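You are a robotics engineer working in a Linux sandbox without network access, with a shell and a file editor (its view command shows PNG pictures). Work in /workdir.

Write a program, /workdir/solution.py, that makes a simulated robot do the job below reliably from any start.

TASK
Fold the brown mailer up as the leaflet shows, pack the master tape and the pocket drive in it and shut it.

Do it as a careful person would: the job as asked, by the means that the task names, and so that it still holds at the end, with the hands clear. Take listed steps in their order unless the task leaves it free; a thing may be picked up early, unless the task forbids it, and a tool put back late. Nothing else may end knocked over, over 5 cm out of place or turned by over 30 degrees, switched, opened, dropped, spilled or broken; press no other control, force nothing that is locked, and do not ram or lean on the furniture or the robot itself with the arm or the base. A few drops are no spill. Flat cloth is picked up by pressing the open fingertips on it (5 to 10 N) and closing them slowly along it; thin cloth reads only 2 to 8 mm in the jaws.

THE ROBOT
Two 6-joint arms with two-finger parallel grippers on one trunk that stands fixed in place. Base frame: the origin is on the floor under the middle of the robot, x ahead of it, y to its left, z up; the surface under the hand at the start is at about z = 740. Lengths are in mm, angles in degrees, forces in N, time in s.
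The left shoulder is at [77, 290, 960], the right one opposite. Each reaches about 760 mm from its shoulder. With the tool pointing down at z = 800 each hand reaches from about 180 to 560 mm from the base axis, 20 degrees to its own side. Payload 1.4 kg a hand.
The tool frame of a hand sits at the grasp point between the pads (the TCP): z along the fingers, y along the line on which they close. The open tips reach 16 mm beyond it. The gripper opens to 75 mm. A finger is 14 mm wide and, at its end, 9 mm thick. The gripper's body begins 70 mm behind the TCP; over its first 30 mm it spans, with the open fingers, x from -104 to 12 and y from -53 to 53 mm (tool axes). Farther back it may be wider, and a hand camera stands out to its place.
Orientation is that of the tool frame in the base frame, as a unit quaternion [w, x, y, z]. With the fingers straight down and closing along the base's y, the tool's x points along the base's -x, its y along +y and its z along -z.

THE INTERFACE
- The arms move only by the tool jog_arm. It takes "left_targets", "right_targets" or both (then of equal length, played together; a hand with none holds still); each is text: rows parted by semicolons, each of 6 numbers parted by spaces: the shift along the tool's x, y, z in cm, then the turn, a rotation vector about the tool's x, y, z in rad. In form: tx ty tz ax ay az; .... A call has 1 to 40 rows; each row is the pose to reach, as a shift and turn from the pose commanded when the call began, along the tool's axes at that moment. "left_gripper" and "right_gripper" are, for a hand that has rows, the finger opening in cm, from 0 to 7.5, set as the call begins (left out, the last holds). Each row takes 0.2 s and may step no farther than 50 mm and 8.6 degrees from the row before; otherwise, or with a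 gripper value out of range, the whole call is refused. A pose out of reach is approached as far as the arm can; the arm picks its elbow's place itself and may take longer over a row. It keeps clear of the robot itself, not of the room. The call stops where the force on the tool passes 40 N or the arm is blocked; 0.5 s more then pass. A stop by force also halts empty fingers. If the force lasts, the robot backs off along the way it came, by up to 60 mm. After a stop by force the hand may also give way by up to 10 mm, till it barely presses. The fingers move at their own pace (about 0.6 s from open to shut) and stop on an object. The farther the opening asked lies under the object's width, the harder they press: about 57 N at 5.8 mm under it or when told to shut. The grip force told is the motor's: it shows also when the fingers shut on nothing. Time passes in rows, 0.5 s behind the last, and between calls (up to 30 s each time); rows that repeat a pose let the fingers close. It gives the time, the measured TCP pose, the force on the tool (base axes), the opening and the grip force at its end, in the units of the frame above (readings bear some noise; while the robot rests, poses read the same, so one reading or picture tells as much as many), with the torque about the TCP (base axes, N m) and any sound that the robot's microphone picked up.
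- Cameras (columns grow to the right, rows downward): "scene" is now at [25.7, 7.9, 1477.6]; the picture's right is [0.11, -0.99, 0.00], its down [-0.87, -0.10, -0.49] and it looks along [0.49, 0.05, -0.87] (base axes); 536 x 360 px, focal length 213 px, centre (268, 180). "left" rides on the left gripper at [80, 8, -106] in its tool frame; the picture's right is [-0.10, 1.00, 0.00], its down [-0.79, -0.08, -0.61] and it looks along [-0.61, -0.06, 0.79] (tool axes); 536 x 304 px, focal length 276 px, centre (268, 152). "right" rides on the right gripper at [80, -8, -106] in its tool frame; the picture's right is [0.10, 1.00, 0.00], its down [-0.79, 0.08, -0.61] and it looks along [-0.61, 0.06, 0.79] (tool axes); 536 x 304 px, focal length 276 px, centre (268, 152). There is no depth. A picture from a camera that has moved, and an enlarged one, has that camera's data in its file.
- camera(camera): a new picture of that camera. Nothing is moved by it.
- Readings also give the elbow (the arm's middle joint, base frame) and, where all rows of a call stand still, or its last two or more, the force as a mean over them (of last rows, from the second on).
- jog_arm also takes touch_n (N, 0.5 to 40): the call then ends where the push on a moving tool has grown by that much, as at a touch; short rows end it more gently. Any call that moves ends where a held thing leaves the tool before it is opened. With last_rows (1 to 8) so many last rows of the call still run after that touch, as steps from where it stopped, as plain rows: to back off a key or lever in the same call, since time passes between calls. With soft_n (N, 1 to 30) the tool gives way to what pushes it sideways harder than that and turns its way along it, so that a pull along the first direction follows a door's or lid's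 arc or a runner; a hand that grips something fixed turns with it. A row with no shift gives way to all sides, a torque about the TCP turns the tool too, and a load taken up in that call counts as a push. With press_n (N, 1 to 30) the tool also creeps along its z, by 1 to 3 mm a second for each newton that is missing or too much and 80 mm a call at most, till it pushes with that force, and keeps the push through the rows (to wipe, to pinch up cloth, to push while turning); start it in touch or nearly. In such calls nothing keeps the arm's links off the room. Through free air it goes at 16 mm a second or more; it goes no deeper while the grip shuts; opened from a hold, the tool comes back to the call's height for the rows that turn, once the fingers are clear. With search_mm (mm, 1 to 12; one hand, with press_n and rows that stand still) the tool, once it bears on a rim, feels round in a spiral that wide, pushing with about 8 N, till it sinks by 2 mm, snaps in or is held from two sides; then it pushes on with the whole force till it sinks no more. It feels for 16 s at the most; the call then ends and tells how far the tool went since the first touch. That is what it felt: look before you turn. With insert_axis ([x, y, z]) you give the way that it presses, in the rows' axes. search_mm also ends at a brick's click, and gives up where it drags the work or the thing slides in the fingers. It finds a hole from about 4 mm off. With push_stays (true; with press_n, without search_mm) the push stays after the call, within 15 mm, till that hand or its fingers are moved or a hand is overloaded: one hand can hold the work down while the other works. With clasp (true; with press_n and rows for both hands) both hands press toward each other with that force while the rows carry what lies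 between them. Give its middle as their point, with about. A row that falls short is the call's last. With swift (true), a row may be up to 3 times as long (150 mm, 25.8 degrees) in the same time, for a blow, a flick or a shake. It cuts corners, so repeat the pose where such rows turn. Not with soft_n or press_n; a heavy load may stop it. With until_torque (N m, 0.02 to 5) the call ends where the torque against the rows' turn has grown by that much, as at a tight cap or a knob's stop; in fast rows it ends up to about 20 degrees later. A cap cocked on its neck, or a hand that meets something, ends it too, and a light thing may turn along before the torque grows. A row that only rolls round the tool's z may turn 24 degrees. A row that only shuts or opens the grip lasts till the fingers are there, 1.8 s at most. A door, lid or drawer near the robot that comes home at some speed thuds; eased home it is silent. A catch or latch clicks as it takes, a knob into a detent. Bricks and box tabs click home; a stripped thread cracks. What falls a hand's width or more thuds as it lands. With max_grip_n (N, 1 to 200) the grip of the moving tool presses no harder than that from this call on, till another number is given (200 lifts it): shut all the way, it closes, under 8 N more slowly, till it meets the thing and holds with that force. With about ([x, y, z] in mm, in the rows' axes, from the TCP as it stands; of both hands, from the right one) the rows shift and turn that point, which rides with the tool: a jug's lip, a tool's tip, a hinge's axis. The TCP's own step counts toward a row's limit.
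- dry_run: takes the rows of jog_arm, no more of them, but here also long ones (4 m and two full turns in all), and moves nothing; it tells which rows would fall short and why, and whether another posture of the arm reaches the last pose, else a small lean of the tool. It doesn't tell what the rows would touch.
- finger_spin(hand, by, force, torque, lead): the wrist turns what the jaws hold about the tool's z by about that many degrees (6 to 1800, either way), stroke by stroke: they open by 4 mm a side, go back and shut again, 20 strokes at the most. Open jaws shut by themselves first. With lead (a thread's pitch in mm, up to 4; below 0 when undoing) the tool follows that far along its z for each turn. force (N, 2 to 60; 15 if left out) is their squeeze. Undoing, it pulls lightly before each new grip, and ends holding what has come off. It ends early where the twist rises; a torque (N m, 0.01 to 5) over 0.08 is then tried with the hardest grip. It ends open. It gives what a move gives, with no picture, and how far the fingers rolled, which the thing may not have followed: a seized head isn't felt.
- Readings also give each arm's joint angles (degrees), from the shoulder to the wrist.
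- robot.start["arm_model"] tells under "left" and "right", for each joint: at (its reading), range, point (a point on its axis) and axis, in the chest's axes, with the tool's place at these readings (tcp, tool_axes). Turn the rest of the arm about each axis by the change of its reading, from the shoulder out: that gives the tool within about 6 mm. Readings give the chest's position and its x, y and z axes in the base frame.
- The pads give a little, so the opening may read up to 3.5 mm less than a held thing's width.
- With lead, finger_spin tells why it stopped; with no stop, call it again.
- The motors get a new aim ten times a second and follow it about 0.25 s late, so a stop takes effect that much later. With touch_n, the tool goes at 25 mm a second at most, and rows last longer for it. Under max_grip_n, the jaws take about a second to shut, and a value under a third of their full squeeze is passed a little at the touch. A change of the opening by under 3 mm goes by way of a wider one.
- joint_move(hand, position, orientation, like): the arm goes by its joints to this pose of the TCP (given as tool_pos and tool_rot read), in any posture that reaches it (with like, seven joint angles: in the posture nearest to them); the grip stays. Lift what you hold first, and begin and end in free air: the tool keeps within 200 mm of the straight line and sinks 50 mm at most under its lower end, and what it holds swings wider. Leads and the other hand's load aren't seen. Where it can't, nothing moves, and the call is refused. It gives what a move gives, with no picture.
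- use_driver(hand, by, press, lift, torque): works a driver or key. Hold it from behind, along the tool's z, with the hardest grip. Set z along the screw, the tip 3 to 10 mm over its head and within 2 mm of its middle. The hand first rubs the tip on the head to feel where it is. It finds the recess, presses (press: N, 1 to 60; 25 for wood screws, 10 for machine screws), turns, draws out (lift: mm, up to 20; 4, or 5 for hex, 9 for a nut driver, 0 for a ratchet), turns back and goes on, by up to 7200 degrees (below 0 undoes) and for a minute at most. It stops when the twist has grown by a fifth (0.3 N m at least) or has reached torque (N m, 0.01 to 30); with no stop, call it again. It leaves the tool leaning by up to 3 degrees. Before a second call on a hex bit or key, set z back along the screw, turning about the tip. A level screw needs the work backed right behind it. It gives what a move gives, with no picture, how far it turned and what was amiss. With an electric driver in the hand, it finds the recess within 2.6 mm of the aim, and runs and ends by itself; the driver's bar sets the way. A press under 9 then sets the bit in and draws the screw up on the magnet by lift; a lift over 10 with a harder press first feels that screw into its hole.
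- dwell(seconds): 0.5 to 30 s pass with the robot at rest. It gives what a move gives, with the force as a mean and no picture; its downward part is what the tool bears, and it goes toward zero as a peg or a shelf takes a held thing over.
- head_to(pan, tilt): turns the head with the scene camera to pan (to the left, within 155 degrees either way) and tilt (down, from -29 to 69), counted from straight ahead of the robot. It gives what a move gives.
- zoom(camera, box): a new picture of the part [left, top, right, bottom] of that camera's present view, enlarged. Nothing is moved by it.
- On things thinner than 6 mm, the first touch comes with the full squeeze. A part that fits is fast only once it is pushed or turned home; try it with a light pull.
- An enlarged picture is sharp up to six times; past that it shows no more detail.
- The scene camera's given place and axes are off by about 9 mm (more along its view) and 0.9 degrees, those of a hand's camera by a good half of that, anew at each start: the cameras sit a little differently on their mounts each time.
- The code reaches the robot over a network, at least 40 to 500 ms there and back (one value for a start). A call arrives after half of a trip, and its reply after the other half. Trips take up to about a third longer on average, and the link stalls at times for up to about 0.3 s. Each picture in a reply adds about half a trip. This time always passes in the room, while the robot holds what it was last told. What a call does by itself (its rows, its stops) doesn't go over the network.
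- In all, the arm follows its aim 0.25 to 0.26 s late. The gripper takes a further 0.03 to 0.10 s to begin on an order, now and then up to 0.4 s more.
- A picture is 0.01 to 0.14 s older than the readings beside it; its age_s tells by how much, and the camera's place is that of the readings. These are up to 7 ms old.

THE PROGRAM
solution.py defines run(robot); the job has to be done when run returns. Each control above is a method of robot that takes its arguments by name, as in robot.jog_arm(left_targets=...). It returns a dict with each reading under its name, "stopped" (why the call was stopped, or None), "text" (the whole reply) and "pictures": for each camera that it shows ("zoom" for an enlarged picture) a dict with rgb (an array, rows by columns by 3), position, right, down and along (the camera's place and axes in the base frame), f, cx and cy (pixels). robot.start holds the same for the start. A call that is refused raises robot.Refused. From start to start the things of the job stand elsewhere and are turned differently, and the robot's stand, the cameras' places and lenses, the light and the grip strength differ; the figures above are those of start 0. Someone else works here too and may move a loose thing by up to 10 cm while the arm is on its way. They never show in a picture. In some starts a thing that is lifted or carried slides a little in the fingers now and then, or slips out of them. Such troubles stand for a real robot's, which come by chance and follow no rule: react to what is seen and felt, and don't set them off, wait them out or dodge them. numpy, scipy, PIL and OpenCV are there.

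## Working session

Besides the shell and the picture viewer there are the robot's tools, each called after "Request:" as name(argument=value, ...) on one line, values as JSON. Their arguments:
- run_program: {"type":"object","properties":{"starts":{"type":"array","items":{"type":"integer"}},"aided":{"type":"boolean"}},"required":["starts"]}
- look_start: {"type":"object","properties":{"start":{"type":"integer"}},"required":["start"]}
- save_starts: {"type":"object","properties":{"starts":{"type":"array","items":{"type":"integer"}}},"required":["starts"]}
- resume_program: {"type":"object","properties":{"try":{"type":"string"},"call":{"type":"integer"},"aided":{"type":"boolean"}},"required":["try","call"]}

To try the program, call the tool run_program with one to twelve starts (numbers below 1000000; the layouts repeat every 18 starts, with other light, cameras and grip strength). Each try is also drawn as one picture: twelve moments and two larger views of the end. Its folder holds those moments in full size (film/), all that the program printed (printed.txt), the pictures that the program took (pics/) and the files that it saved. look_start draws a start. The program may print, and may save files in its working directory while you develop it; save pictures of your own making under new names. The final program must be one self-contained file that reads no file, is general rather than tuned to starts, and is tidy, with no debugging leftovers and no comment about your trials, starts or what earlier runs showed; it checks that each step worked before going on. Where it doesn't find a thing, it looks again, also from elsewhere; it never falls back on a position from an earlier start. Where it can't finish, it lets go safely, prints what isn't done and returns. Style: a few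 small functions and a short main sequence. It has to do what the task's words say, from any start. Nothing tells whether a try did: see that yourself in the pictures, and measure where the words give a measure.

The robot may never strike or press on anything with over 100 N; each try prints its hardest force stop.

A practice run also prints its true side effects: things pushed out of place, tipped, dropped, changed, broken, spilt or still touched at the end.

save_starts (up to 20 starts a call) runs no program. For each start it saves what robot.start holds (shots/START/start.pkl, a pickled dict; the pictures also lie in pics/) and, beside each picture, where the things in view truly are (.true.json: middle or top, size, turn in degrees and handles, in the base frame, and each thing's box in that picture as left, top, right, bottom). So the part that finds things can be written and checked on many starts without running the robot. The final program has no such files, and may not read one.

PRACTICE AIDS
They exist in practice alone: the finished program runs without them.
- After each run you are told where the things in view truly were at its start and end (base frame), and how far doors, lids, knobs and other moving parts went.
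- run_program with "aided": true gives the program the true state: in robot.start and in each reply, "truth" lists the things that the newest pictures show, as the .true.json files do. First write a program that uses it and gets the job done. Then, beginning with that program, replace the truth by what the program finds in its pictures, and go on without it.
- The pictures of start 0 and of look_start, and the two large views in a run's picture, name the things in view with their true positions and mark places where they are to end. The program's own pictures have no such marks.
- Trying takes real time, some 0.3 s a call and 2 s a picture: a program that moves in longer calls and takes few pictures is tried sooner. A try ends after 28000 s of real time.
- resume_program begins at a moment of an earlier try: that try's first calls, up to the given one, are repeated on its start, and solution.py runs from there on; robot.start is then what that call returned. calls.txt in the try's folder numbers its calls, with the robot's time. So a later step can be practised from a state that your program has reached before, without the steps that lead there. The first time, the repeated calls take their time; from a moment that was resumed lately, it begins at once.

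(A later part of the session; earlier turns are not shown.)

```bash
cd /workdir; cat src/d_table.py src/m_job.py src/n_step.py
```

```text
ITEMS = {'master tape': vec(80, 58, 17), 'pocket drive': vec(88, 46, 16)}
LOOKS = {'master tape': ((165, 45, 35), (0, -8), (39, 20)), 'pocket drive': ((52, 80, 130), (10, 0), (26, 12))}
GREY, CREAM = (100, 93, 82), (195, 168, 140)  # the table and the labels; LOOKS gives each body's colour and its label's middle and half size
CELL = 5  # of the table's map
SQUARE = vec(1, 1, 1, -1, -1, -1, -1, 1).reshape(4, 2)


def shades(rgb):
    """How far colours are redder than brown and bluer than grey, and how bright they are."""
    red, green, blue = np.log(np.float32(rgb) + 10).transpose(2, 0, 1)
    return np.dstack([np.maximum(red - green - .25, 0), np.maximum(blue - red, 0), green * .7])


def from_above(picture, image, middle, reach, step):
    """A view of a level square from above: its points, and the image at them."""
    points = middle + np.insert(np.mgrid[-reach:reach + 1:step, -reach:reach + 1:step], 2, 0, axis=0).T
    return points, sample(image, picture.project(picture.camera.inverse()(points)))


def item_pattern(name, yaw, foot, labelled):
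    """An item as it looks from above, a pixel to the mm. Its lower face shows beside its top, shifted by foot."""
    colour, middle, half = LOOKS[name]
    image, R = np.full((116, 116, 3), GREY, np.uint8), turn(Z, yaw)[:2, :2].T
    top = SQUARE * (ITEMS[name][:2] / 2 - 1) @ R + 57.5
    cv2.fillConvexPoly(image, cv2.convexHull(np.int32(np.r_[top, top + foot] * 16)), colour, shift=4)
    if labelled:
        cv2.fillConvexPoly(image, np.int32(((SQUARE * half + middle) @ R + 57.5) * 16), CREAM, shift=4)
    return image


def match_item(picture, name, middle, reach, step, yaws, labelled):
    """How well an item's top fits at the best place within reach of a point, that place and its yaw."""
    size, eye = 116 // step, picture.camera.p - middle
    image = np.dstack([cv2.GaussianBlur(picture.rgb, (0, 0), .4 * step * picture.f / np.linalg.norm(eye)), picture.free])
    points, view = from_above(picture, image, middle, reach + 58, step)
    view, seen = shades(view[..., :3]), view[..., 3] > .5
    view[~seen] = np.median(view[seen], axis=0) if seen.any() else 0
    disc = np.float32(np.hypot(*np.mgrid[:size, :size] - (size - 1) / 2) < size / 2)[..., None]

    def total(image, kernel):
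        return cv2.matchTemplate(image, kernel, cv2.TM_CCORR)
    variance = total((view ** 2).sum(axis=2), disc) - sum(total(view[..., i], disc) ** 2 for i in range(3)) / disc.sum()
    best = (-1,)
    for yaw in yaws:
        pattern = shades(cv2.resize(item_pattern(name, yaw, eye[:2] / eye[2] * ITEMS[name][2], labelled), (size, size), interpolation=cv2.INTER_AREA))
        pattern = (pattern - (pattern * disc).sum(axis=(0, 1)) / disc.sum()) * disc
        power = (pattern ** 2).sum()
        score = total(view, pattern) / np.sqrt(power * np.maximum(variance, power / 4))
        row, column = np.unravel_index(score.argmax(), score.shape)
        best = max(best, (score.max(), *points[row, column] + vec(1, 1, 0) * (size - 1) * step / 2, yaw))
    return best[0], vec(*best[1:4]), best[4]


def find_item(picture, name, near, reach):
    """How well an item fits within reach of a point under it, whichever face is up, and the frame under its middle."""
    best = (-1, None)
    for labelled, trust in (True, 1), (False, .8):
        if best[0] < .6:
            _, top, yaw = match_item(picture, name, near + ITEMS[name] * Z, reach, 4, range(0, 360, 10), labelled)
            score, top, yaw = match_item(picture, name, top, 6, 1, yaw + np.arange(-12, 13, 1.5), labelled)
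            if trust * score > best[0]:
                best = trust * score, Frame(top - ITEMS[name] * Z, turn(Z, yaw))
    return best


def depth(mask):
    """How far each cell of a map lies inside a region; below zero outside it."""
    inside, outside = (cv2.distanceTransform(np.uint8(cells), cv2.DIST_L2, 5) for cells in (mask, ~mask))
    return CELL * (inside - outside)


class Table:
    """A map of the table. It is the even grey surface round the flat blank."""

    def __init__(self, picture, blank):
        layers = np.dstack([picture.brown, picture.light, picture.free])
        self.points, view = from_above(picture, layers, vec(450, 0, blank.p[2]), 700, CELL)
        brown, light = (cv2.GaussianBlur(view[..., i], (0, 0), 1) for i in (0, 1))
        seen, from_card = depth(view[..., 2] > .5) > 15, -depth(panel_at(blank.inverse()(self.points)) >= 0)
        even = seen & (np.hypot(*np.gradient(light)) < .04) & (from_card > 10)
        rim = even & (from_card < 50)
        even &= brown < np.median(brown[rim]) + .2
        patches = cv2.connectedComponents(cv2.morphologyEx(np.uint8(even), cv2.MORPH_OPEN, np.ones((3, 3))))[1]
        bare = np.isin(patches, patches[rim & (patches > 0) & (np.abs(light - np.median(light[rim])) < .3)])
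        top = cv2.fillConvexPoly(np.zeros(bare.shape, np.uint8), cv2.convexHull(cv2.findNonZero(np.uint8(bare | (from_card < 0)))), 1) > 0
        self.edge = depth(top) + CELL
        self.taken = (depth(~top | seen & ~bare & (from_card > 25)) > CELL) & (np.linalg.norm(self.points[..., :2], axis=2) > 480)

    def forget(self, point, radius):
        self.taken &= np.linalg.norm((self.points - point)[..., :2], axis=2) > radius

    def read(self, layer, points):
        return sample(layer, (points - self.points[0, 0])[..., :2] / CELL)

    def inside(self, points):
        """How far points lie inside the table's edges."""
        return self.read(self.edge, points)

    def clear(self, points):
        """How far points lie from the walls and from what stands at the back of the table."""
        return self.read(-depth(self.taken), points)

    def crop(self, picture):
        """Marks all but the table as hidden in a picture. The table may go on under the robot's shoulders."""
        points = picture.on_plane(np.indices(picture.free.shape[::-1]).T, self.points[0, 0, 2] + 10)
        picture.free *= self.inside(np.maximum(points, (250, -np.inf, 0))) > -12


SHOULDER_PLATE = vec(20, 0, 850) + CUBE * (160, 400, 3)


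class Job:
    """The robot, and what it knows of the mailer."""

    def __init__(self, robot):
        self.robot = robot
        self.hands = Hands(robot)
        self.box = Frame((380, 0, 740), turn(Z, -90))
        self.angle = dict.fromkeys(list(PANELS)[1:], 0.)
        self.items = {}  # the frame under the middle of each item
        self.table = None
        self.gripping = set()  # the hands that grip the mailer
        self.scene = None  # the latest whole picture of the scene camera
        self.scene_mount = Frame()  # from where that camera is told to sit to where it does
        self.views = {side: [] for side in NAME}  # the hands' views of the flat blank

    def go(self, side, *way, **options):
        return self.hands.move({side: way}, self.box, **options)

    def both(self, ways, **options):
        return self.hands.move(ways, self.box, **options)

    def now(self, side):
        return self.box.inverse() @ self.hands.arm[side].true_pose()

    def scene_picture(self, around=None):
        """A picture of the whole scene, or one enlarged to show these points."""
        if around is None:
            picture = self.scene = Picture(self.hands.note(self.robot.camera(camera='scene'))['pictures']['scene'])
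        else:
            pixels, size = self.scene.project(self.scene.camera.inverse()(around)), vec(536, 360)
            half = size * np.clip(((pixels.max(axis=0) - pixels.min(axis=0)) / size).max(), 1 / 6, 1) / 2
            middle = np.clip((pixels.max(axis=0) + pixels.min(axis=0)) / 2, half, size - half)
            reply = self.robot.zoom(camera='scene', box=np.r_[middle - half, middle + half].tolist())
            picture = Picture(self.hands.note(reply)['pictures']['zoom'])
        picture.camera = picture.camera @ self.scene_mount
        picture.block([SHOULDER_PLATE, *self.hands.arm[1].parts(), *self.hands.arm[-1].parts()])
        return picture

    def hand_picture(self, side):
        arm = self.hands.arm[side]
        picture = Picture(self.hands.note(self.robot.camera(camera=arm.name))['pictures'][arm.name])
        picture.camera = arm.true_pose() @ arm.pose.inverse() @ picture.camera @ arm.mount
        picture.block(arm.fingers() + self.hands.arm[-side].parts())
        return picture

    def panels(self, box=None, angle=None):
        return [(box or self.box) @ frame for frame in panel_frames(angle or self.angle).values()]

    def close_up(self, margin=25, changes=({},)):
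        """An enlarged picture of the mailer, wide enough for it with each of these changes of its angles."""
        points = np.concatenate([self.box(corners({**self.angle, **change})) for change in changes])
        return self.scene_picture((points[:, None] + CUBE * (margin, margin, 0)).reshape(-1, 3))


def shifted(box, values):
    """The mailer's frame after a slide and a turn on the table."""
    return box @ Frame((values[0], values[1], 0), turn(Z, values[2]))


def look_for_blank(job):
    """Finds the flat blank anywhere on the table, and gives the close-up of it."""
    job.box = find_blank(job.scene_picture(), job.box.p[2])
    picture = job.close_up()
    values, edges = fit(picture, lambda v: picture.seen(job.panels(shifted(job.box, v))), np.zeros(3), vec(20, 20, 5), (14, 8, 4, 2))
    job.box = shifted(job.box, values)
    if (edges.weight > .25).mean() < .4:
        raise Failed('the flat mailer is not to be seen')
    return picture


VIEWS = [((40, -20, 130), 15, 0, 0), ((20, 0, 80), 35, 0, 0), ((40, -20, 90), 25, 0, 75), ((70, -60, 90), 0, 25, 30), ((90, -70, 80), 0, -12, -15)]


def view_blank(job, side):
    """Notes where a hand's camera truly is, by its picture of the flat blank."""
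    arm, picture = job.hands.arm[side], job.hand_picture(side)
    frames = picture.seen(job.panels())
    try:
        values = vec(0, 0, 0, *aim_camera(picture, frames))
        values, edges = fit(picture, lambda v: [nudge(v) @ f for f in frames], values, vec(15, 15, 15, 5, 5, 5), (20, 14, 10, 6, 3, 2))
    except Failed:
        return
    told = arm.true_pose().inverse() @ picture.camera @ arm.mount.inverse()
    found = (edges.weight > .25)
    say('view', side, len(found), found.mean().round(2), values)
    if found.sum() > 70 and found.mean() > .55:
        job.views[side].append((picture, arm.q - FLEX * arm.trail(), told, job.box.inverse() @ picture.camera @ nudge(values).inverse()))


def calibrate(job):
    """Finds the errors of both arms' joints and of all three cameras' mounts from the views of the blank."""
    apex = vec(4.7, 39.9, 0) * [(1, 1, 1), (1, -1, 1)]
    tips = {}
    for side, views in job.views.items():
        if len(views) < 3:
            raise Failed('the %s hand does not see the mailer' % NAME[side])
        picture, _, told, _ = views[0]
        tips[side] = find_fingertips([view[0] for view in views], picture.project(told.inverse()(apex)))

    def misses(values):
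        box, rows = shifted(Frame(values[3] * Z) @ job.box, values), []
        for side, own in zip(NAME, values[4:].reshape(2, -1)):
            offset, mount, shift = np.split(own, (6, 12))
            for picture, q, told, seen in job.views[side]:
                hand_by_eye = box @ seen @ (told @ nudge(mount)).inverse()
                gap = (Frame(shift) @ job.hands.arm[side].links(q + np.radians(offset))[0]).inverse() @ hand_by_eye
                rows += [gap.p, 3 * np.degrees(rotvec(gap.R))]
            rows += list(2 * (picture.project((told @ nudge(mount)).inverse()(apex)) - tips[side]))
        return np.concatenate(rows)

    values, spread = np.zeros(34), np.r_[15, 15, 1.5, 2, [.6, .5, .6, 3, 2, 2, 4, 4, 6, .35, .35, .35, 12, 12, 5] * 2]
    for tolerance in (30, 8, 3):
        values = adjust(misses, values, spread, tolerance, .6)
    say('calibrated', values, 'rms', np.sqrt(np.mean(misses(values) ** 2)).round(2))
    for side, own in zip(NAME, values[4:].reshape(2, -1)):
        arm = job.hands.arm[side]
        arm.offset, arm.mount, arm.shift = np.radians(own[:6]), nudge(own[6:12]), own[12:]
        arm.aim = arm.true_pose()
    return shifted(Frame(values[3] * Z) @ job.box, values)


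def learn_errors(job):
    """Shows the flat blank to both hands' cameras, and sets the arms and the scene camera right by it."""
    before = job.box
    stand = Frame(np.clip(job.box(MIDDLE), (320, -60, 0), (400, 110, 2000)), turn(Z, -90))
    job.views = {side: [] for side in NAME}
    for side in NAME:
        for point, *stance in VIEWS:
            job.hands.move({side: [at(vec(*point) * (side, 1, 1), hand(side, *stance))] * 3}, stand, speed=200, grip=75)
            view_blank(job, side)
        make_way(job, side)
    make_way(job, *NAME, high=True)
    picture = look_for_blank(job)
    if before.gap(job.box)[0] > 3:
        raise Failed('the flat mailer does not lie still')
    frames, true_box = picture.seen(job.panels()), calibrate(job)
    edges = Edges(picture, frames)
    edges.match(frames, 2)
    job.box = true_box
    frames = picture.seen(job.panels())
    values = np.zeros(6)
    for tolerance in (30, 5, 1):
        values = adjust(lambda v: edges.misses([nudge(v) @ f for f in frames]), values, vec(7, 7, 10, .7, .7, .7), tolerance)
    job.scene_mount = job.scene_mount @ nudge(values).inverse()
    say('scene', values)


def round_lid(job, side, goal):
    """The way to a pose: over the top, if the lid stands in between."""
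    now = job.now(side)
    between = job.angle['back wall'] > 30 and min(now.p[1], goal.p[1]) < 0 and max(now.p[1], goal.p[1]) > 90 and min(now.p[2], goal.p[2]) < 240
    return [at((*pose.p[:2], 245), pose.R) for pose in (now, goal) if between] + [at(goal.p, goal.R)]


def make_way(job, *sides, high=False):
    """Takes hands out of the scene camera's sight of the mailer, or high up, of the whole table."""
    stand = job.box.inverse() @ Frame((380, 0, job.box.p[2]), turn(Z, -90))
    goals = {side: Frame((side * 275, -30, 330), hand(side, 0, 50, 15)) if high else Frame((side * 270, -70, 190), hand(side, 20, 0, 30)) for side in sides}
    job.both({side: round_lid(job, side, stand @ goal) for side, goal in goals.items()}, speed=220)
    job.hands.recover()


def survey(job):
    """Finds the blank, learns the errors of the arms and cameras, and maps the table."""
    for pan, tilt in (0, 62), (0, 60), (8, 56), (-8, 66):
        job.hands.note(job.robot.head_to(pan=pan, tilt=tilt))
        try:
            make_way(job, *NAME, high=True)
            look_for_blank(job)
            make_way(job, *NAME)
            learn_errors(job)
            job.table = Table(job.scene_picture(), job.box)
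            return
        except Failed as failure:
            report(job, 'FAILED %s' % failure)
            trouble = failure
    raise trouble


def family(names):
    """The numbers of these panels and of all that hang on them."""
    names = set(names)
    for name, panel in PANELS.items():
        if panel[0] in names:
            names.add(name)
    return [i for i, name in enumerate(PANELS) if name in names]


def search_place(job, picture, unsure, reach):
    """Slides and turns the model on the table till the panels whose angles are known lie on the picture."""
    slides = np.mgrid[-reach:reach + 1:4, -reach:reach + 1:4].reshape(2, -1).T
    best = (-1,)
    for yaw in np.arange(-(reach // 8), reach // 8 + 1) * 3:
        frames = [picture.seen(job.panels(shifted(job.box, (*slide, yaw)))) for slide in ((0, 0), (1, 0), (0, 1))]
        edges = Edges(picture, frames[0])
        edges.keep(~np.isin(edges.panel, family(unsure)))
        drift = np.stack([edges.pixels(f) - edges.pixels(frames[0]) for f in frames[1:]], axis=1)
        score = edges.score(frames[0], slides @ drift, 2.5).sum(axis=0)
        best = max(best, (score.max(), *slides[score.argmax()], yaw))
    job.box = shifted(job.box, best[1:])


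def search_angle(job, picture, name, angles, unsure):
    """Tries the angles for one crease and keeps the one that suits the picture best."""
    names = name, name.replace('wall top', 'inner wall')  # the creases on both sides of a wall's narrow top bend together

    def merit(angle):
        frames = picture.seen(job.panels(angle={**job.angle, **dict.fromkeys(names, angle)}))
        edges = Edges(picture, frames)
        edges.keep(~np.isin(edges.panel, family(unsure)))
        return (edges.score(frames, np.linspace(-2, 2, 3)[:, None] * edges.normal[:, None], 1.2).max(axis=1) - .5).sum()
    job.angle.update(dict.fromkeys(names, max(angles, key=merit)))


def look(job, unsure=None, reach=24):
    """Measures the mailer's place and all its angles. Unsure gives a range for those that may have changed much."""
    unsure = unsure or {}
    picture = job.close_up(reach + 20, [{name: ends[i] for name, ends in unsure.items()} for i in (0, 1)])
    measure(job, picture, unsure, reach)
    looked(job, picture)
    if job.fit < .7 and reach < 100:
        look(job, unsure, 112)
    elif job.fit < .55:
        raise Failed('the mailer is not to be made out')


def measure(job, picture, unsure, reach):
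    search_place(job, picture, unsure, reach)
    for i, (name, (low, high)) in enumerate(unsure.items()):
        search_angle(job, picture, name, np.arange(low, high + 1, 2 if name == 'back wall' else 4), list(unsure)[i + 1:])
    names, start = list(job.angle), vec(*job.angle.values())

    def frames_for(values):
        return picture.seen(job.panels(shifted(job.box, values), dict(zip(names, start + values[3:]))))
    spread = np.r_[4, 4, 2, np.where(np.abs(start) > 3, 5., 1.5)]
    values, edges = fit(picture, frames_for, np.zeros(len(spread)), spread, (8, 5, 3))
    job.box, job.angle = shifted(job.box, values), dict(zip(names, start + values[3:]))
    job.fit = (edges.weight > .25).mean()


def hold(job, side, point, R, push=(0, 0, -18)):
    """Presses shut fingertips on the card."""
    point = vec(*point, 5)
    job.go(side, at(point + 85 * Z, R), at(point + 14 * Z, R), speed=220, grip=0)
    job.go(side, at(point - 4 * Z, R), speed=60)
    job.go(side, at(job.now(side).p, R, push))


def grip_panel(job, side, name, point, R, force, angle=91):
    """Grips a panel that stands about upright, sets its wall to an angle and presses the mailer on the table by it."""
    upright = Frame(point, R)
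    now = panel_frames(job.angle)[name] @ panel_frames({'front wall': angle, 'back wall': angle})[name].inverse() @ upright
    rolled = R @ turn(rotvec(R.T @ now.R) * (.3, 1, 1))  # the arm can't follow the whole slant of the lid
    job.go(side, *round_lid(job, side, Frame(now(-95 * Z), rolled)), speed=220, grip=56)
    job.go(side, at(now.p, rolled), speed=100)
    job.gripping.add(side)
    if not 1 < job.hands.grip(side, 0) < 8:
        raise Failed('the fingers missed the ' + name)
    job.go(side, at(upright.p + (job.now(side).p - now.p) * (1, 0, 1), R, -force * Z / 2), speed=50)
    job.go(side, at(job.now(side).p, R, -force * Z))
    job.angle[name.replace('lid', 'back wall')] = angle - 1


def grip_front(job, side, x=48, out=30, force=16):
    grip_panel(job, side, 'front wall', (side * x, -51, 35), hand(side, out, -1, 90), force)


def lift_off(job, *sides, height=110):
    """Takes the load off the hands, lets go and draws them back along the fingers."""
    for side in job.gripping & set(sides):
        job.go(side, at(job.now(side).p, job.now(side).R))
        job.hands.grip(side, 45)
        job.gripping.remove(side)
        job.go(side, at(job.now(side)(-70 * Z), job.now(side).R), speed=150)
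    now = {side: job.now(side) for side in sides}
    job.both({side: [at(pose.p, pose.R), at(pose(-max(0, height - pose.p[2]) * Z), pose.R)] for side, pose in now.items()}, speed=200)


def withdraw(job):
    """Lets go and takes both hands clear, even if a move is stopped on the way."""
    for _ in range(3):
        with suppress(Failed):
            lift_off(job, *NAME)
            return make_way(job, *NAME)
    raise Failed('the hands are caught')


def attempt(job, what, step, done, unsure=None, tries=5):
    """Repeats a step till a new picture shows that it has worked. Unsure names the angles that it changes, with their ranges."""
    for _ in range(tries):
        if done():
            return
        try:
            step(job)
        except Failed as trouble:
            report(job, 'FAILED %s' % trouble, '', 1, -1)
        withdraw(job)
        look(job, unsure)
    if not done():
        raise Failed('could not ' + what)
```

```bash
cd /workdir; cat src/o_place.py src/o_things.py
```

```text
MIDDLE = vec(0, 45, 0)  # the flat blank lies within 230 mm of this point
SLIDING = .42  # friction of card on the table
BLANK_YAW = -47  # so turned, the front wall's edge is handy for the right hand and the lid's wing for the left


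def placed(job, point, where, yaw):
    """The mailer's frame with this point of it at this place."""
    R = turn(Z, yaw)
    return Frame(vec(*where, job.box.p[2]) - R @ (point * vec(1, 1, 0)), R)


def best_place(job, point, where, yaws, landings, angle=None):
    """The mailer's frame with a point of it near a place: clear of other things at each yaw, and at the last with room to land a finger at some spots."""
    places = np.insert(np.mgrid[-90:91:5, -90:91:5].reshape(2, -1).T + where, 2, 0, axis=1)[:, None]
    clear = job.table.clear(places + np.concatenate([(corners(angle or {}) - point) @ turn(Z, yaw).T for yaw in yaws]))
    inside = job.table.inside(places + (np.array(landings) - point) @ turn(Z, yaws[-1]).T)
    lack = np.maximum(15 - clear.min(axis=1), 0) + np.maximum(22 - inside.min(axis=1), 0)
    return placed(job, point, places[np.argmin(np.linalg.norm(places[:, 0, :2] - where, axis=1) + 5 * lack), 0, :2], yaws[-1])


def blank_place(job):
    return best_place(job, MIDDLE, (400, 40), [BLANK_YAW], [(26, -124, 0), (-92, 211, 0)])


def tray_place(job, side=0):
    """Where the mailer stands once its walls are up, with room to fold the flap on one side."""
    return best_place(job, np.zeros(3), (386, 25), [-90], [(side * 224, -27, 0)], {'front wall': 90, 'back wall': 66})


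def lies_at(job, goal, point=(0, 0, 0), turned=4):
    return np.linalg.norm(job.box(point) - goal(point)) < 11.5 and abs(wrap(job.box.yaw - goal.yaw)) < turned


def slide(job, sides, goal, force, extra=1.):
    """Takes the mailer to the goal with hands that press on it or grip it."""
    grasps, start, twist = {side: job.now(side) for side in sides}, job.box, wrap(goal.yaw - job.box.yaw)
    pivot = np.mean([grasp.p for grasp in grasps.values()], axis=0)
    poses = [placed(job, pivot, (start(pivot) + share * (goal(pivot) - start(pivot)))[:2], start.yaw + share * twist)
             for share in np.linspace(0, extra, 9)]
    ways = {}
    for side, grasp in grasps.items():
        path = [pose @ grasp for pose in poses]
        heading = np.gradient([step.p for step in path], axis=0)
        heading /= np.linalg.norm(heading, axis=1)[:, None] + .3
        ways[side] = [(path[0], -force * Z)] + [(step, force * (SLIDING * h - Z)) for step, h in zip(path, heading)]
    job.hands.move(ways, speed=90)
    job.box = goal


def press_spots(pose):
    """For each hand, a spot well inside the blank and far out on its own side, and how the hand stands there."""
    inside = cv2.erode(np.uint8(LABELS >= 0), np.ones((57, 57)))[::20, ::20]
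    spots = np.insert(np.argwhere(inside)[:, ::-1] * 10. - GRID, 2, 0, axis=1)
    ahead, left, _ = (pose(spots) - (370, pose(MIDDLE)[1], 0)).T
    return {side: (spots[np.argmin(np.abs(left + side * 125) + np.maximum(np.abs(ahead) - 15, 0) * .8)],
                   turn(Z, -90 - pose.yaw) @ hand(side, out=28, roll=65)) for side in NAME}


def drag(job):
    """Presses the fingertips of both hands on the flat blank, and slides and turns it toward its place."""
    twist = wrap(BLANK_YAW - job.box.yaw)
    goal = blank_place(job)
    if abs(twist) > 48:
        goal = best_place(job, MIDDLE, (400, 40), job.box.yaw + np.sign(twist) * np.arange(0, 45, 11), [MIDDLE])
    spots = press_spots(job.box.toward(goal, .5)).items()
    job.both({side: [at(spot + 75 * Z, R), at(spot + 18 * Z, R)] for side, (spot, R) in spots}, speed=220, grip=0)
    job.both({side: [at(spot + 2 * Z, R)] for side, (spot, R) in spots}, speed=50)
    slide(job, NAME, goal, 6, 1.1)
    report(job, 'dragged', '', 1, -1)


def place_blank(job):
    attempt(job, 'turn the flat mailer', drag, lambda: lies_at(job, blank_place(job), MIDDLE, 6), tries=9)


def place_tray(job, side=0):
    """Moves the mailer by its front wall."""
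    def carry(job):
        grip_front(job, -1, 28, 10, 0)
        slide(job, [-1], goal, 0)
        report(job, 'carried', '', -1)
    goal = tray_place(job, side)
    attempt(job, 'set the mailer straight', carry, lambda: lies_at(job, goal), {'back wall': (56, 100)})


HAND_VIEWS = [at((260, -90, 190), hand(1, 0, -25)), at((360, 10, 190), hand(1, 0, 0, 90)), at((240, 30, 190), hand(1, 0, 0, 90))]


def item_views(job):
    """Pictures of the table: first the scene camera's, then the right hand's from several places."""
    make_way(job, 1, high=True)
    yield job.scene_picture(vec(450, -130, job.box.p[2]) + CUBE * (260, 380, 0))
    for view in HAND_VIEWS:
        job.hands.move({1: [view]}, Frame((380, 0, job.box.p[2]), turn(Z, -90)), speed=220, grip=0)
        yield job.hand_picture(1)


def see_items(job, names):
    """Finds items anywhere on the table."""
    best = dict.fromkeys(names, (0, None))
    for picture in item_views(job):
        job.table.crop(picture)
        for name in names:
            if best[name][0] < .6:
                best[name] = max(best[name], find_item(picture, name, vec(450, -130, job.box.p[2]), 380), key=lambda found: found[0])
                saw(job, picture, name, *best[name])
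        if min(score for score, _ in best.values()) >= .6:
            break
    make_way(job, 1)
    for name, (score, item) in best.items():
        if score < .4:
            raise Failed('the %s is not to be seen' % name)
        job.items[name] = item
        job.table.forget(item.p, 85)


def from_shoulder(job, points):
    return np.asarray(points)[..., :2] - job.hands.arm[1].points[0, :2]


def reaching(job, point):
    """How the right hand stands to press on a point: it leans toward its shoulder when far, and away when near."""
    x, y = from_shoulder(job, point)
    near = np.interp(np.hypot(x, y), [150, 290, 400, 650], [-25, 0, 0, 48])
    return turn(vec(y, -x, 0) / np.hypot(x, y), near) @ turn(Z, -90) @ hand(1, -15, 0, 90)


def slide_item(job, name, goal):
    """Presses shut fingers on an item and slides it over the table."""
    start = job.items[name](ITEMS[name] * Z)
    path = np.linspace(start, (*goal[:2], start[2]), 12)
    R, heading = reaching(job, start), (path[-1] - start) / (np.linalg.norm(path[-1] - start) + 1)
    job.hands.move({1: [at(start + 70 * Z - 30 * R[:, 2], R), at(start + 16 * Z, R)]}, speed=220, grip=0)
    job.hands.move({1: [at(start, R), at(start, R, -7 * Z), at(start, R, -7 * Z)]}, speed=50)
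    if job.hands.arm[1].true_pose().p[2] < start[2] - 11:
        raise Failed('the fingers missed the ' + name)
    job.hands.move({1: [at(point, reaching(job, point), 7 * (SLIDING * heading - Z)) for point in path]}, speed=110)
    report(job, 'slid ' + name, '', 1)


def from_card(job, points):
    card = job.box(EDGE_POINT[CUT])[:, :2]
    return np.where(panel_at(job.box.inverse()(points)) < 0, np.linalg.norm(points[:, None, :2] - card, axis=2).min(axis=1), 0)


def room(job, points):
    """How far an item at these points would lie outside the space in which the blank is turned and folded."""
    across, along, _ = tray_place(job, 1).inverse()(points).T
    turning = np.linalg.norm((points - blank_place(job)(MIDDLE))[:, :2], axis=1) - 275
    return np.min([turning, np.maximum(np.abs(along + 20) - 95, across - 365), from_card(job, points) - 65], axis=0)


def free_spot(job, name, lack):
    """The best spot to slide an item to: where nothing is lacking, well on the table, in easy reach and clear of the other item."""
    points, start = job.table.points[::2, ::2].reshape(-1, 3), job.items[name].p
    points = points[job.table.inside(points) > 40]
    reach = np.linalg.norm(from_shoulder(job, points), axis=1)
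    cost = 20 * (np.maximum(lack(points), 0) + np.maximum(65 - job.table.inside(points), 0) + np.maximum(65 - job.table.clear(points), 0))
    cost += 2 * np.maximum(np.abs(reach - 335) - 90, 0) + .3 * np.linalg.norm(points - start, axis=1)
    for other in job.items.keys() - {name}:
        gaps = np.linalg.norm(np.linspace(start, points, 12) - job.items[other].p, axis=2)
        cost += 20 * np.maximum(125 - gaps[-1], 0) + 4 * np.maximum(95 - gaps.min(axis=0), 0)
    return points[cost.argmin()]


def clear_space(job):
    """Slides the items out of the way of the folding. The left hand holds the blank down if one lies on it."""
    def in_the_way():
        see_items(job, ITEMS)
        spare = {name: room(job, item.p[None])[0] for name, item in job.items.items()}
        return sorted((name for name in ITEMS if spare[name] < -12), key=spare.get)
    for _ in range(7):
        names = in_the_way()
        if not names:
            return
        try:
            if from_card(job, job.items[names[-1]].p[None])[0] < 50:
                spot, R = press_spots(job.box)[-1]
                hold(job, -1, spot[:2], R, -12 * Z)
            slide_item(job, names[-1], free_spot(job, names[-1], lambda points: 10 - room(job, points)))
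        except Failed as trouble:
            report(job, 'FAILED %s' % trouble, '', 1, -1)
        withdraw(job)
        look(job)
    raise Failed('could not slide the %s out of the way' % ' and the '.join(names))


def grasp_stance(job, item):
    """How the right hand can stand to grip an item across its width, or None."""
    arm = job.hands.arm[1]
    if item.p[0] > 280 and job.table.clear(item.p[None])[0] > 50:
        for out in 0, 12, -12:
            for grasp in item, item @ Frame(R=turn(Z, 180)):
                q, miss = arm.solve(grasp @ Frame((15, 0, 60), hand(1, out, 0, 90)), arm.q)
                if miss < 1 and np.minimum(q - arm.limits[0], arm.limits[1] - q).min() > .1:
                    return grasp, hand(1, out, 0, 90)
    return None


def holds(job, name):
    if abs(job.hands.arm[1].opening - ITEMS[name][1]) > 6:
        raise Failed('the %s is not in the fingers' % name)


def pick_up(job, name, grasp, R):
    """Checks an item's place with the hand's camera, and grips it. Gives the pose of the grip."""
    job.hands.move({1: [at((15, 0, 110), R), at((15, 0, 60), R)]}, grasp, speed=220, grip=75)
    picture = job.hand_picture(1)
    score, item = find_item(picture, name, grasp.p, 40)
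    saw(job, picture, name, score, item)
    twist = wrap(2 * (item.yaw - grasp.yaw)) / 2
    if score < .5 or abs(twist) > 15:
        raise Failed('the %s has been moved' % name)
    grasp = Frame(item.p, turn(Z, twist) @ grasp.R)
    job.hands.move({1: [at(32 * Z, R), at(6 * Z, R)]}, grasp, speed=80)
    job.hands.grip(1, 0)
    report(job, 'gripped', '', 1)
    return grasp @ Frame(6 * Z, R)


def lay_in(job, name, level):
    """Carries an item, as low as the wall allows, to the middle of the mailer and lays it down at this height."""
    R, pose = turn(X, 7) @ hand(1, 5, 0, 90), job.now(1)
    holds(job, name)
    job.go(1, at(pose.p + 34 * Z, pose.R), at((175, -25, 45), R), at((165, -28, 92), R), at((0, -20, 90), R), at((0, -4, 75), R), speed=130)
    holds(job, name)
    job.go(1, at((0, 4, level + 11), R), speed=60)
    report(job, 'lowered', 'l fw', 1)
    job.hands.grip(1, ITEMS[name][1] + 6)
    job.go(1, at((0, -4, level + 70), R), at((0, -25, 120), R), speed=100)


def fetch(job, name, level):
    """Packs an item, or first slides it to where the hand can grip it."""
    see_items(job, [name])
    stance = grasp_stance(job, job.items[name])
    if stance is None:
        handy = job.box((215, 0, 0))
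        return slide_item(job, name, free_spot(job, name, lambda points: np.linalg.norm(points - handy, axis=1) - 45))
    picked = pick_up(job, name, *stance)
    try:
        lay_in(job, name, level)
    except Failed:
        job.hands.move({1: [at(100 * Z, picked.R), at(2 * Z, picked.R)]}, Frame(picked.p), speed=130)
        job.hands.grip(1, 75)
        raise


def is_packed(job, name, level):
    picture = job.close_up()
    score, item = find_item(picture, name, job.box(level * Z), 40)
    saw(job, picture, name, score, item)
    return score > .45 and (np.abs(job.box.inverse()(item.p)[:2]) < (40, 28)).all()


def pack(job):
    level = 3
    for name, size in ITEMS.items():
        attempt(job, 'pack the ' + name, lambda job: fetch(job, name, level), lambda: is_packed(job, name, level), tries=6)
        job.items.pop(name, None)
        level += size[2]
```

```bash
cd /workdir; cat src/p_fold.py src/p_lid.py
```

```text
class Flap:
    """A wall of the mailer, and the point of an edge by which a hand raises it."""

    def __init__(self, name, side, pivot, edge, moment):
        self.name, self.side = name, side
        self.pivot = vec(*pivot, 1.5)
        self.radius = np.linalg.norm(vec(*edge, 1.5) - self.pivot)
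        self.out = (vec(*edge, 1.5) - self.pivot) / self.radius
        self.force = moment / self.radius

    def along(self, angle):
        return self.out * cos(angle) + Z * sin(angle)

    def normal(self, angle):
        return Z * cos(angle) - self.out * sin(angle)

    def edge(self, angle):
        return self.pivot + self.radius * self.along(angle)

    def behind(self, angle, overlap):
        """Where the fingertips are when they lie against the flap, so far below its edge."""
        point = self.edge(angle) - overlap * self.along(max(angle, 90)) + 8 * self.out
        return np.maximum(point, (-np.inf, -np.inf, 3))


def break_crease(job, flap, R, top, squeeze, slant=(0, 0, 0)):
    """Slides the shut fingers over the table against the edge of a flat wall and lifts it by friction."""
    side, out = flap.side, flap.out
    beside = flap.edge(0) + 14 * out + 3 * Z
    job.go(side, at(beside + 70 * Z, R), at(beside + 10 * Z, R), speed=220, grip=0)
    job.go(side, at(beside - 6 * Z, R), at(beside - 6 * Z, R, -3.5 * Z), speed=40)
    start = job.now(side).p - 6 * out
    job.go(side, *[at(start, R, -share * min(squeeze[1][0], 7.5) * (out + slant) - 3.5 * Z) for share in np.linspace(.3, 1, 8)])
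    offset = job.now(side).p - flap.edge(0)
    report(job, 'touch', ini(flap.name), side, -side)
    if abs(offset @ out - 7) > 9:
        raise Failed('the fingers missed the edge of the ' + flap.name)
    way = [at(flap.edge(a) + offset, R, flap.force * min(1, a / 8) * flap.normal(a) - np.interp(a, *squeeze) * (flap.along(a) + slant))
           for a in (0, 3, *np.arange(top, 6, -10)[::-1])]
    job.go(side, *way, speed=flap.radius * .8)
    report(job, 'lift', ini(flap.name), side, -side)
    job.go(side, at(job.now(side).p + 8 * out, R), at(flap.edge(top / 2) + 25 * out + 12 * Z, R), speed=150)


def push_over(job, flap, stance, top, overlap, last):
    """Gets behind a wall that has begun to rise, pushes it on to the top angle and holds it there. Stance gives the hand's rotation at each angle."""
    side, start = flap.side, job.angle[flap.name]
    first = flap.behind(start, overlap) + 14 * flap.out
    job.go(side, at(first + 10 * flap.out + (overlap + 20) * Z, stance(start)), at(first, stance(start)), speed=220, grip=0)
    way = [at(flap.behind(a, overlap), stance(a), flap.force * np.interp(a, [start, start + 12], [0, 1])
              * (np.interp(a, [start, start * 1.5 + 25], [0, 1]) * flap.normal(a) - np.interp(a, [35, 50, 80], [.8, .6, 0]) * flap.along(a)))
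           for a in np.linspace(start, top, 14)]
    job.go(side, *way, at(flap.behind(top, overlap), stance(top), last * flap.force * flap.normal(top)), speed=flap.radius)
    job.hands.dwell(7)
    report(job, 'over', ini(flap.name) + ' l llw', side, -side)
    job.go(side, *[at(flap.behind(a, overlap), stance(a)) for a in np.linspace(top - 10, 65, 6)], at(flap.behind(62, -25), stance(62)), speed=200)
    report(job, 'rest', ini(flap.name) + ' l llw', side, -side)


def raise_front(job):
    flap = Flap('front wall', 1, (26, -51.5), (26, -112.3), 265)
    if job.angle[flap.name] < 8:
        hold(job, -1, (0, 22), hand(-1, near=-33, roll=90), (0, -4, -18))
        break_crease(job, flap, hand(1, roll=-90), 50, ([15, 50], [8, 7.5]))
    else:
        hold(job, -1, (-10, 62), hand(-1, near=-33, roll=90), (0, -3, -15))
        push_over(job, flap, lambda angle: hand(1, near=15, roll=-90), 148, 13, 2.8)


def raise_back(job):
    """The half-raised lid outweighs the floor and tips it, so its angle is measured with the floor held down."""
    flap = Flap('back wall', -1, (-92, 51.5), (-92, 199), 265)
    if job.angle[flap.name] < 35:
        hold(job, 1, (-20, 5), hand(1, out=30, roll=60), (0, 3, -18))
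        look(job, {flap.name: (0, 40)})
        for _ in range(3):
            if job.angle[flap.name] < 6:
                break_crease(job, flap, hand(-1, roll=71), 55, ([15, 50], [8, 5]), -.3 * X)
                make_way(job, -1)
                look(job, {flap.name: (0, 40)})
        lift_off(job, 1)
    if job.angle[flap.name] >= 6:
        hold(job, 1, (141, 0), hand(1, out=25, near=12), (0, 0, -18))
        push_over(job, flap, lambda angle: hand(-1, np.interp(angle, [105, 145], [39, 15]), roll=85), 145, 18, 1.3)


EAR_STANCES = {'back': ([0, 60, 100], [(42, -10, -25), (45, 10, -30), (45, 28, -30)]),
               'front': ([0, 60, 130], [(40, 18, 100), (45, 15, 90), (45, 8, 80)])}


def fold_ear(job, side, end):
    """Pushes an ear round low down, so that its wall stays upright."""
    name, toward = '%s %s ear' % (NAME[side], end), 1 if end == 'back' else -1

    def behind(angle, gap=10, radius=36, force=0):
        frame = panel_frames({**job.angle, name: angle})[name]
        knots, stances = EAR_STANCES[end]
        R = hand(side, *(np.interp(angle, knots, column) for column in zip(*stances)))
        return at(frame((side * (80 + radius), toward * 65, -gap)), R, force * frame.R @ Z)
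    start = job.angle[name]
    first = behind(start, 22, 85)[0]
    job.go(side, at(first.p + 70 * Z, first.R), at(first.p, first.R), behind(start, 22), speed=200, grip=0)
    job.go(side, *[behind(a, force=np.interp(a - start, [0, 15], [0, 3])) for a in np.linspace(start, 146, 14)], speed=45)
    job.hands.dwell(3)
    report(job, 'ear', ini(name) + ' fw bw', side, -side)
    last = behind(146)[0]
    job.go(side, behind(125), behind(110), at(behind(110)[0].p + (side * 45, 0, 70), last.R), speed=150)
    report(job, 'rest', ini(name) + ' fw bw', side, -side)


def fold_ears(job, side):
    grip_front(job, -side)
    report(job, 'grip', 'fw', -side)
    for end in ('back', 'front'):
        if job.angle['%s %s ear' % (NAME[side], end)] < 68:
            fold_ear(job, side, end)


def by_finger(side, point, R, opening, push=(0, 0, 0)):
    """The waypoint that puts the middle of one finger's tip on a point: the inner finger, or the front one if the hand is rolled."""
    return at(point + R @ (0, -side * (opening / 2 + 4), 4), R, push)


def side_parts(side):
    return [NAME[side] + part for part in (' outer wall', ' wall top', ' inner wall')]


def behind_strip(side, outer, bend, across=0., along=0., gap=5):
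    """The waypoint that lays the inner finger on the end of a side flap whose two upper creases share the bend."""
    parts, slope = side_parts(side), outer + bend
    frame = panel_frames(dict(zip(parts, (outer, bend / 2, bend / 2))))[parts[2]]
    lean, near = np.interp(slope, [60, 130, 180, 240], [0, 15, 15, 0]), np.interp(slope, [40, 100], [0, 32])
    point = frame((side * 209.5, np.interp(slope, [40, 120], [-20, -13]), -1.5)) - turn(-side * Y, max(slope, 90 - lean)) @ (side * 20, 0, gap)
    return by_finger(side, np.maximum(point, (-np.inf, -np.inf, 8)), hand(side, lean, near), 62, frame.R @ (-side * along, 0, across))


def roll_over(job, side):
    """Pushes a half-raised side flap up, over the ears and down with one finger, while the other comes to lie outside."""
    names = ' '.join(map(ini, side_parts(side)))
    outer, top, inner = (job.angle[name] for name in side_parts(side))
    bend, first = top + inner, behind_strip(side, outer, top + inner, gap=20)[0]
    job.go(side, at(first.p + (side * 10, 0, 60), first.R), at(first.p, first.R), speed=220, grip=62)
    steps = [(o, bend + np.interp(o - outer, [0, 20], [0, 22]), np.interp(o - outer, [0, 15], [.5, 1.7]), np.interp(o + bend, [30, 70], [2, 0]))
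             for o in np.linspace(outer, 90, 7)]
    steps += [(90, b, 3.3, np.interp(b, [90, 130], [0, -2])) for b in np.linspace(min(bend + 22, 130), 152, 9)[1:]]
    for i in range(0, len(steps), 5):
        job.go(side, *(behind_strip(side, *step) for step in steps[i:i + 5]), speed=70)
        report(job, 'roll %d %d' % steps[i + 4][:2], names + ' fw bw l llw', side)


def stroke_down(job, side, lean):
    """Grips the double wall, pushes down and eases the grip till the fingers slide, so that they drag the inner wall along."""
    R, clicks, x = hand(side, lean, 32), job.hands.clicks, job.now(side).p[0]
    job.hands.grip(side, 14)
    job.go(side, at((x, -10, 36), R))
    job.hands.grip(side, 0, 20)
    job.go(side, at((x, -10, 36), R, -20 * Z), speed=30)
    start = job.now(side).p[2]
    report(job, 'loaded', ' '.join(map(ini, side_parts(side))), side)
    for squeeze in 14, 11, 9, 7.5, 6, 4.5:
        if job.hands.clicks == clicks and job.now(side).p[2] > start - 8:
            job.hands.grip(side, 0, squeeze)
            report(job, 'ease %g' % squeeze, ' '.join(map(ini, side_parts(side))), side)
    job.go(side, at(job.now(side).p, R))


def stroke_old(job, side, squeeze, lean):
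    R, clicks, x = hand(side, lean, 32), job.hands.clicks, job.now(side).p[0]
    job.hands.grip(side, 14)
    job.go(side, at((x, -10, 39), R))
    job.hands.grip(side, 0, squeeze)
    for share in 1.7, 2.2, 2.8:
        if job.hands.clicks == clicks and job.now(side).p[2] > 25:
            job.go(side, at((x, -10, 32), R, -share * squeeze * Z), speed=30)
            report(job, 'stroke', ' '.join(map(ini, side_parts(side))), side)
    job.go(side, at(job.now(side).p, R))


def latch(job, side):
    """Squeezes the double wall shut, and strokes the inner wall down till its tab clicks into the slot."""
    names = ' '.join(map(ini, side_parts(side))) + ' fw bw'
    R, clicks = hand(side, 0, 32), job.hands.clicks
    job.go(side, *[at((side * 84, -10, 26), R, -6 * Z)] * 2, grip=46)
    job.go(side, at((side * 79, -10, job.now(side).p[2]), R))
    report(job, 'deep', names, side)
    for squeeze, lean in (0, 0), (0, 2), (0, -2), (6, 0), (7, 2), (6, -2), (8.5, 1), (5, 4), (8, -1):
        if job.hands.clicks == clicks and job.hands.grip(side, 0) > 11:
            report(job, 'jam', names, side)
            job.go(side, at(job.now(side).p, R, 4 * Z), at(job.now(side).p, R))
        report(job, 'shut', names, side)
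        if job.hands.clicks > clicks:
            break
        stroke_old(job, side, squeeze, lean) if squeeze else stroke_down(job, side, lean)


def flatten_wing(job):
    """Pushes back the wing by which the back wall was raised, as it would stand in the side flap's way."""
    R = hand(-1, 35, 10, 90)
    job.go(-1, at((-135, 5, 150), R), at((-108, 12, 118), R), speed=200, grip=0)
    job.go(-1, at((-108, 60, 118), R, 2.5 * Y), speed=60)
    report(job, 'flatten', 'llw l bw', -1)
    job.go(-1, at((-108, 25, 118), R), at((-150, 5, 140), R), speed=150)
    report(job, 'flat', 'llw l bw', -1)


def raise_side(job, side):
    """Lifts a side flap off the table, and tells whether a finger fits under its end."""
    names = side_parts(side)

    def risen():
        return panel_frames(job.angle)[names[2]]((side * 209.5, 0, 0))[2] >= 15
    for _ in range(3):
        if not risen():
            break_crease(job, Flap(names[0], side, (side * 83.3, -27), (side * 209.5, -27), 160), hand(side), 55, ([3, 15], [6, 3]))
            make_way(job, side)
            look(job, dict.fromkeys(names[:2], (0, 50)))
    return risen()


def fold_side(job, side):
    """One hand holds the mailer by its lid while the other rolls a side flap over the ears."""
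    place_tray(job, side)
    grip_panel(job, -side, 'lid', (-side * 57, 50, 91), hand(-side, 55, 1, 90), 15)
    report(job, 'held', 'fw bw l', -side)
    look(job, {'back wall': (60, 100), 'left lid wing': (-24, 48)} if side < 0 else {'back wall': (60, 100)})
    if side < 0 and job.angle['left lid wing'] > 4:
        flatten_wing(job)
        make_way(job, -1)
        look(job, {'left lid wing': (-24, 48)})
    if raise_side(job, side):
        roll_over(job, side)
        clicks = job.hands.clicks
        try:
            latch(job, side)
        finally:
            job.hands.grip(side, 40)
            if job.hands.clicks == clicks:  # a loose inner wall would hook the finger
                job.go(side, *(behind_strip(side, *step) for step in ((90, 150), (90, 130), (80, 110), (60, 100), (45, 90, 0, 0, 25))), speed=60, grip=62)
                report(job, 'backed', ' '.join(map(ini, side_parts(side))), side)


def fold_walls(job):
    attempt(job, 'raise the front wall', raise_front, lambda: job.angle['front wall'] > 74, {'front wall': (0, 100)}, 7)
    attempt(job, 'raise the back wall', raise_back, lambda: job.angle['back wall'] > 62, {'back wall': (0, 100), 'left lid wing': (0, 50)})
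    mark(job, 'back')
    place_tray(job)
    for side in NAME:
        ears = ['%s %s ear' % (NAME[side], end) for end in ('back', 'front')]
        attempt(job, 'fold the %s ears' % NAME[side], lambda job: fold_ears(job, side), lambda: min(job.angle[ear] for ear in ears) > 68,
                {'back wall': (56, 100), **dict.fromkeys(ears, (0, 110))}, 3)
    mark(job, 'ears')
    for side in NAME:
        parts = side_parts(side)
        attempt(job, 'fold the %s wall' % NAME[side], lambda job: fold_side(job, side), lambda: sum(job.angle[part] for part in parts) > 245,
                {'back wall': (56, 100), **dict.fromkeys(parts[:2], (2, 90))})
    mark(job, 'tray')


TUCKED = 112  # bent so far, the tuck flap passes the front wall and keeps most of its spring


def behind_tuck(job, angle, opening, gap=0, push=(0, 0, 0), radius=34):
    """The waypoint that lays the right hand's front finger on the outside of the tuck flap."""
    frame = panel_frames({**job.angle, 'tuck flap': angle})['tuck flap']
    R = turn(X, job.angle['lid'] * (job.angle['lid'] > 12) + np.interp(angle, [40, TUCKED], [0, -30])) @ hand(1, 55, 0, 90)
    return by_finger(1, frame((18, 212 + radius, -gap - np.interp(angle, [0, 60], [6.5, 10]))), R, opening, frame.R @ push)


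def fold_tuck(job):
    """Clamps the lid high up and pushes the tuck flap over."""
    opening = 54
    grip_panel(job, -1, 'lid', (-58, 50, 116), hand(-1, 72, 1, 90), 14)
    report(job, 'clamp', 'bw l tf llw', -1)
    look(job, {'back wall': (70, 100)})
    start, holder = job.angle['tuck flap'], job.now(-1)
    first = behind_tuck(job, start, opening, 18, radius=43)[0]
    job.go(1, at(first(-85 * Z) - 70 * Y, first.R), at(first(-85 * Z), first.R), at(first.p, first.R), speed=200, grip=opening)
    for part in np.split(np.r_[start + np.arange(3), np.linspace(start + 10, TUCKED + 5, 12)], 3):
        way = [behind_tuck(job, a, opening, push=np.interp(a - start, [0, 3, 40], [2, 7, 6]) * Z, radius=43) for a in part]
        job.both({1: way, -1: [at(holder.p, holder.R, -14 * Z - push * Y) for _, push in way]}, speed=45)
        report(job, 'tuck %d' % part[-1], 'bw l tf', 1, -1)
    job.hands.dwell(5)
    last = behind_tuck(job, 60, opening, 15)[0]
    job.go(1, behind_tuck(job, 95, opening), at(last.p, last.R), at(last(-60 * Z), last.R))
    report(job, 'rest', 'bw l tf', 1, -1)


def fold_wing(job, side):
    """Pushes a wing round with the front finger and pinches it flat against the lid."""
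    name, R, opening = NAME[side] + ' lid wing', hand(side, 74, 0, 90), 52
    names = 'bw l tf llw rlw'
    grip_panel(job, -side, 'front wall', (-side * 22, -55, 49), turn(X, 4) @ hand(-side, 62, 0, 90), 16, 86)
    report(job, 'held', names, -side)
    look(job)

    def behind(angle, gap=5, force=0):
        give = {'back wall': np.interp(force * cos(angle), [-2, 0, 2], [84, job.angle['back wall'], 91]), 'lid': 1.6 * force * cos(angle)}
        frame = panel_frames({**job.angle, **give, name: angle})[name]
        return by_finger(side, frame((side * 113, 152, -1.5 - gap)), R, opening, force * frame.R @ Z)
    start = job.angle[name]
    first = behind(start, 22)[0]
    job.go(side, at(first(-45 * Z) - 60 * Y + 15 * Z, R), at(first(-45 * Z), R), at(first.p, R), speed=200, grip=opening)
    for part in np.split(np.r_[start + np.arange(3), np.linspace(start + 10, 135, 12)], 3):
        job.go(side, *[behind(a, force=np.interp(a - start, [0, 3, 40], [1.5, 5, 4])) for a in part], speed=45)
        report(job, 'wing %d' % part[-1], names, side, -side)
    job.go(side, at(job.now(side).p - 10 * Y, R), grip=30)
    job.hands.grip(side, 9)
    report(job, 'pinch', names, side, -side)
    job.hands.dwell(5)
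    job.go(side, behind(140), behind(110), behind(90), behind(80, 12), at(behind(80, 12)[0](-60 * Z), R), grip=opening)
    report(job, 'rest', names, side, -side)


def lid_frame(job, angle):
    return panel_frames({**job.angle, 'lid': angle})['lid']


def straddle(job):
    """Pushes the tuck flap down toward the lid's crease, and holds it so between the fingers."""
    opening, start = 54, job.angle['tuck flap']
    first = behind_tuck(job, start, opening, 18)[0]
    job.go(1, at(first(-70 * Z), first.R), at(first.p, first.R), speed=200, grip=opening)
    for part in np.split(np.linspace(start, TUCKED - 4, 6), 2):
        job.go(1, *[behind_tuck(job, a, opening, push=np.interp(a - start, [0, 15], [0, 5.5]) * vec(0, -np.interp(a, [70, 105], [.6, 0]), 1)) for a in part], speed=45)
        report(job, 'push %d' % part[-1], 'bw l tf', 1)
    job.hands.grip(1, 36)
    report(job, 'straddle', 'bw l tf', 1)


def swing_lid(job):
    """Carries the lid round till the tuck flap's end is behind the front wall. Gives the point of the lid that the back finger lies on."""
    straddle(job)
    start = job.angle['lid']
    grasp = lid_frame(job, start).inverse() @ job.now(1)

    def on_lid(angle):
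        """The force that shuts the lid and neither tips nor slides the mailer."""
        return lid_frame(job, angle).R @ vec(0, -min(7, 2.6 / np.tan(np.radians(max(angle, 1)))), 2.6)
    job.go(1, at(job.now(1).p, job.now(1).R, on_lid(start) * (start > 12) - 7 * Z * (start <= 12)))
    report(job, 'free', 'bw l tf llw rlw', 1)
    for a, b in ((8, 24), (32, 48), (52, 58), (62, 70)):
        if b > start:
            job.go(1, *[(lid_frame(job, a) @ grasp, on_lid(a)) for a in np.linspace(max(a, start), b, 3)], speed=50)
        report(job, 'lid %d' % b, 'fw bw l tf llw rlw', 1)
    return grasp((0, -22, -4))


def shut_lid(job):
    """Swings the lid over and presses it home, while the other hand sets the front wall upright."""
    spot, opening = swing_lid(job), 48

    def press(angle, slant, force):
        R = turn(X, slant) @ hand(1, 50, 0, 90)
        return at(lid_frame(job, angle)(spot) + R @ (0, opening / 2 + 4, 4), R, force * lid_frame(job, angle).R @ Z)
    job.go(1, press(72, 15, 2.6), press(76, 0, 3), speed=40, grip=opening)
    report(job, 'let go', 'fw bw l tf llw rlw', 1)
    job.go(1, press(84, -5, 5), press(92, -10, 11), speed=40)
    report(job, 'home', 'fw bw l tf llw rlw', 1)
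    R = hand(-1, 45, 20, 90)
    job.go(-1, at((-75, -100, 90), R), at((-45, -76, 48), R), speed=200, grip=0)
    job.go(-1, at((-45, -62, 48), R, 3.5 * Y), speed=40)
    job.hands.dwell(10)
    report(job, 'upright', 'fw bw l tf llw rlw', 1, -1)
    job.go(-1, at((-45, -80, 48), R), at((-75, -100, 90), R))
    job.go(1, press(90, -10, 0), at(press(90, -10, 0)[0].p + 70 * Z, press(90, -10, 0)[0].R), speed=40)
    job.angle.update({'back wall': 91, 'tuck flap': 88})
    report(job, 'shut', 'fw bw l tf llw rlw', 1)


def close_up_lid(job):
    place_tray(job)
    attempt(job, 'fold the tuck flap', fold_tuck, lambda: job.angle['tuck flap'] > 20, {'tuck flap': (-20, 80)}, 3)
    job.angle['tuck flap'] = 62  # seen almost edge on, it can't be measured well
    mark(job, 'tuck')
    for side in NAME:
        wing = NAME[side] + ' lid wing'
        attempt(job, 'fold the ' + wing, lambda job: fold_wing(job, side), lambda: job.angle[wing] > 84, {wing: (0, 120)}, 4)
    mark(job, 'wings')
    place_tray(job)
    attempt(job, 'shut the lid', shut_lid, lambda: job.angle['lid'] > 84, {'lid': (0, 96)}, 3)
```

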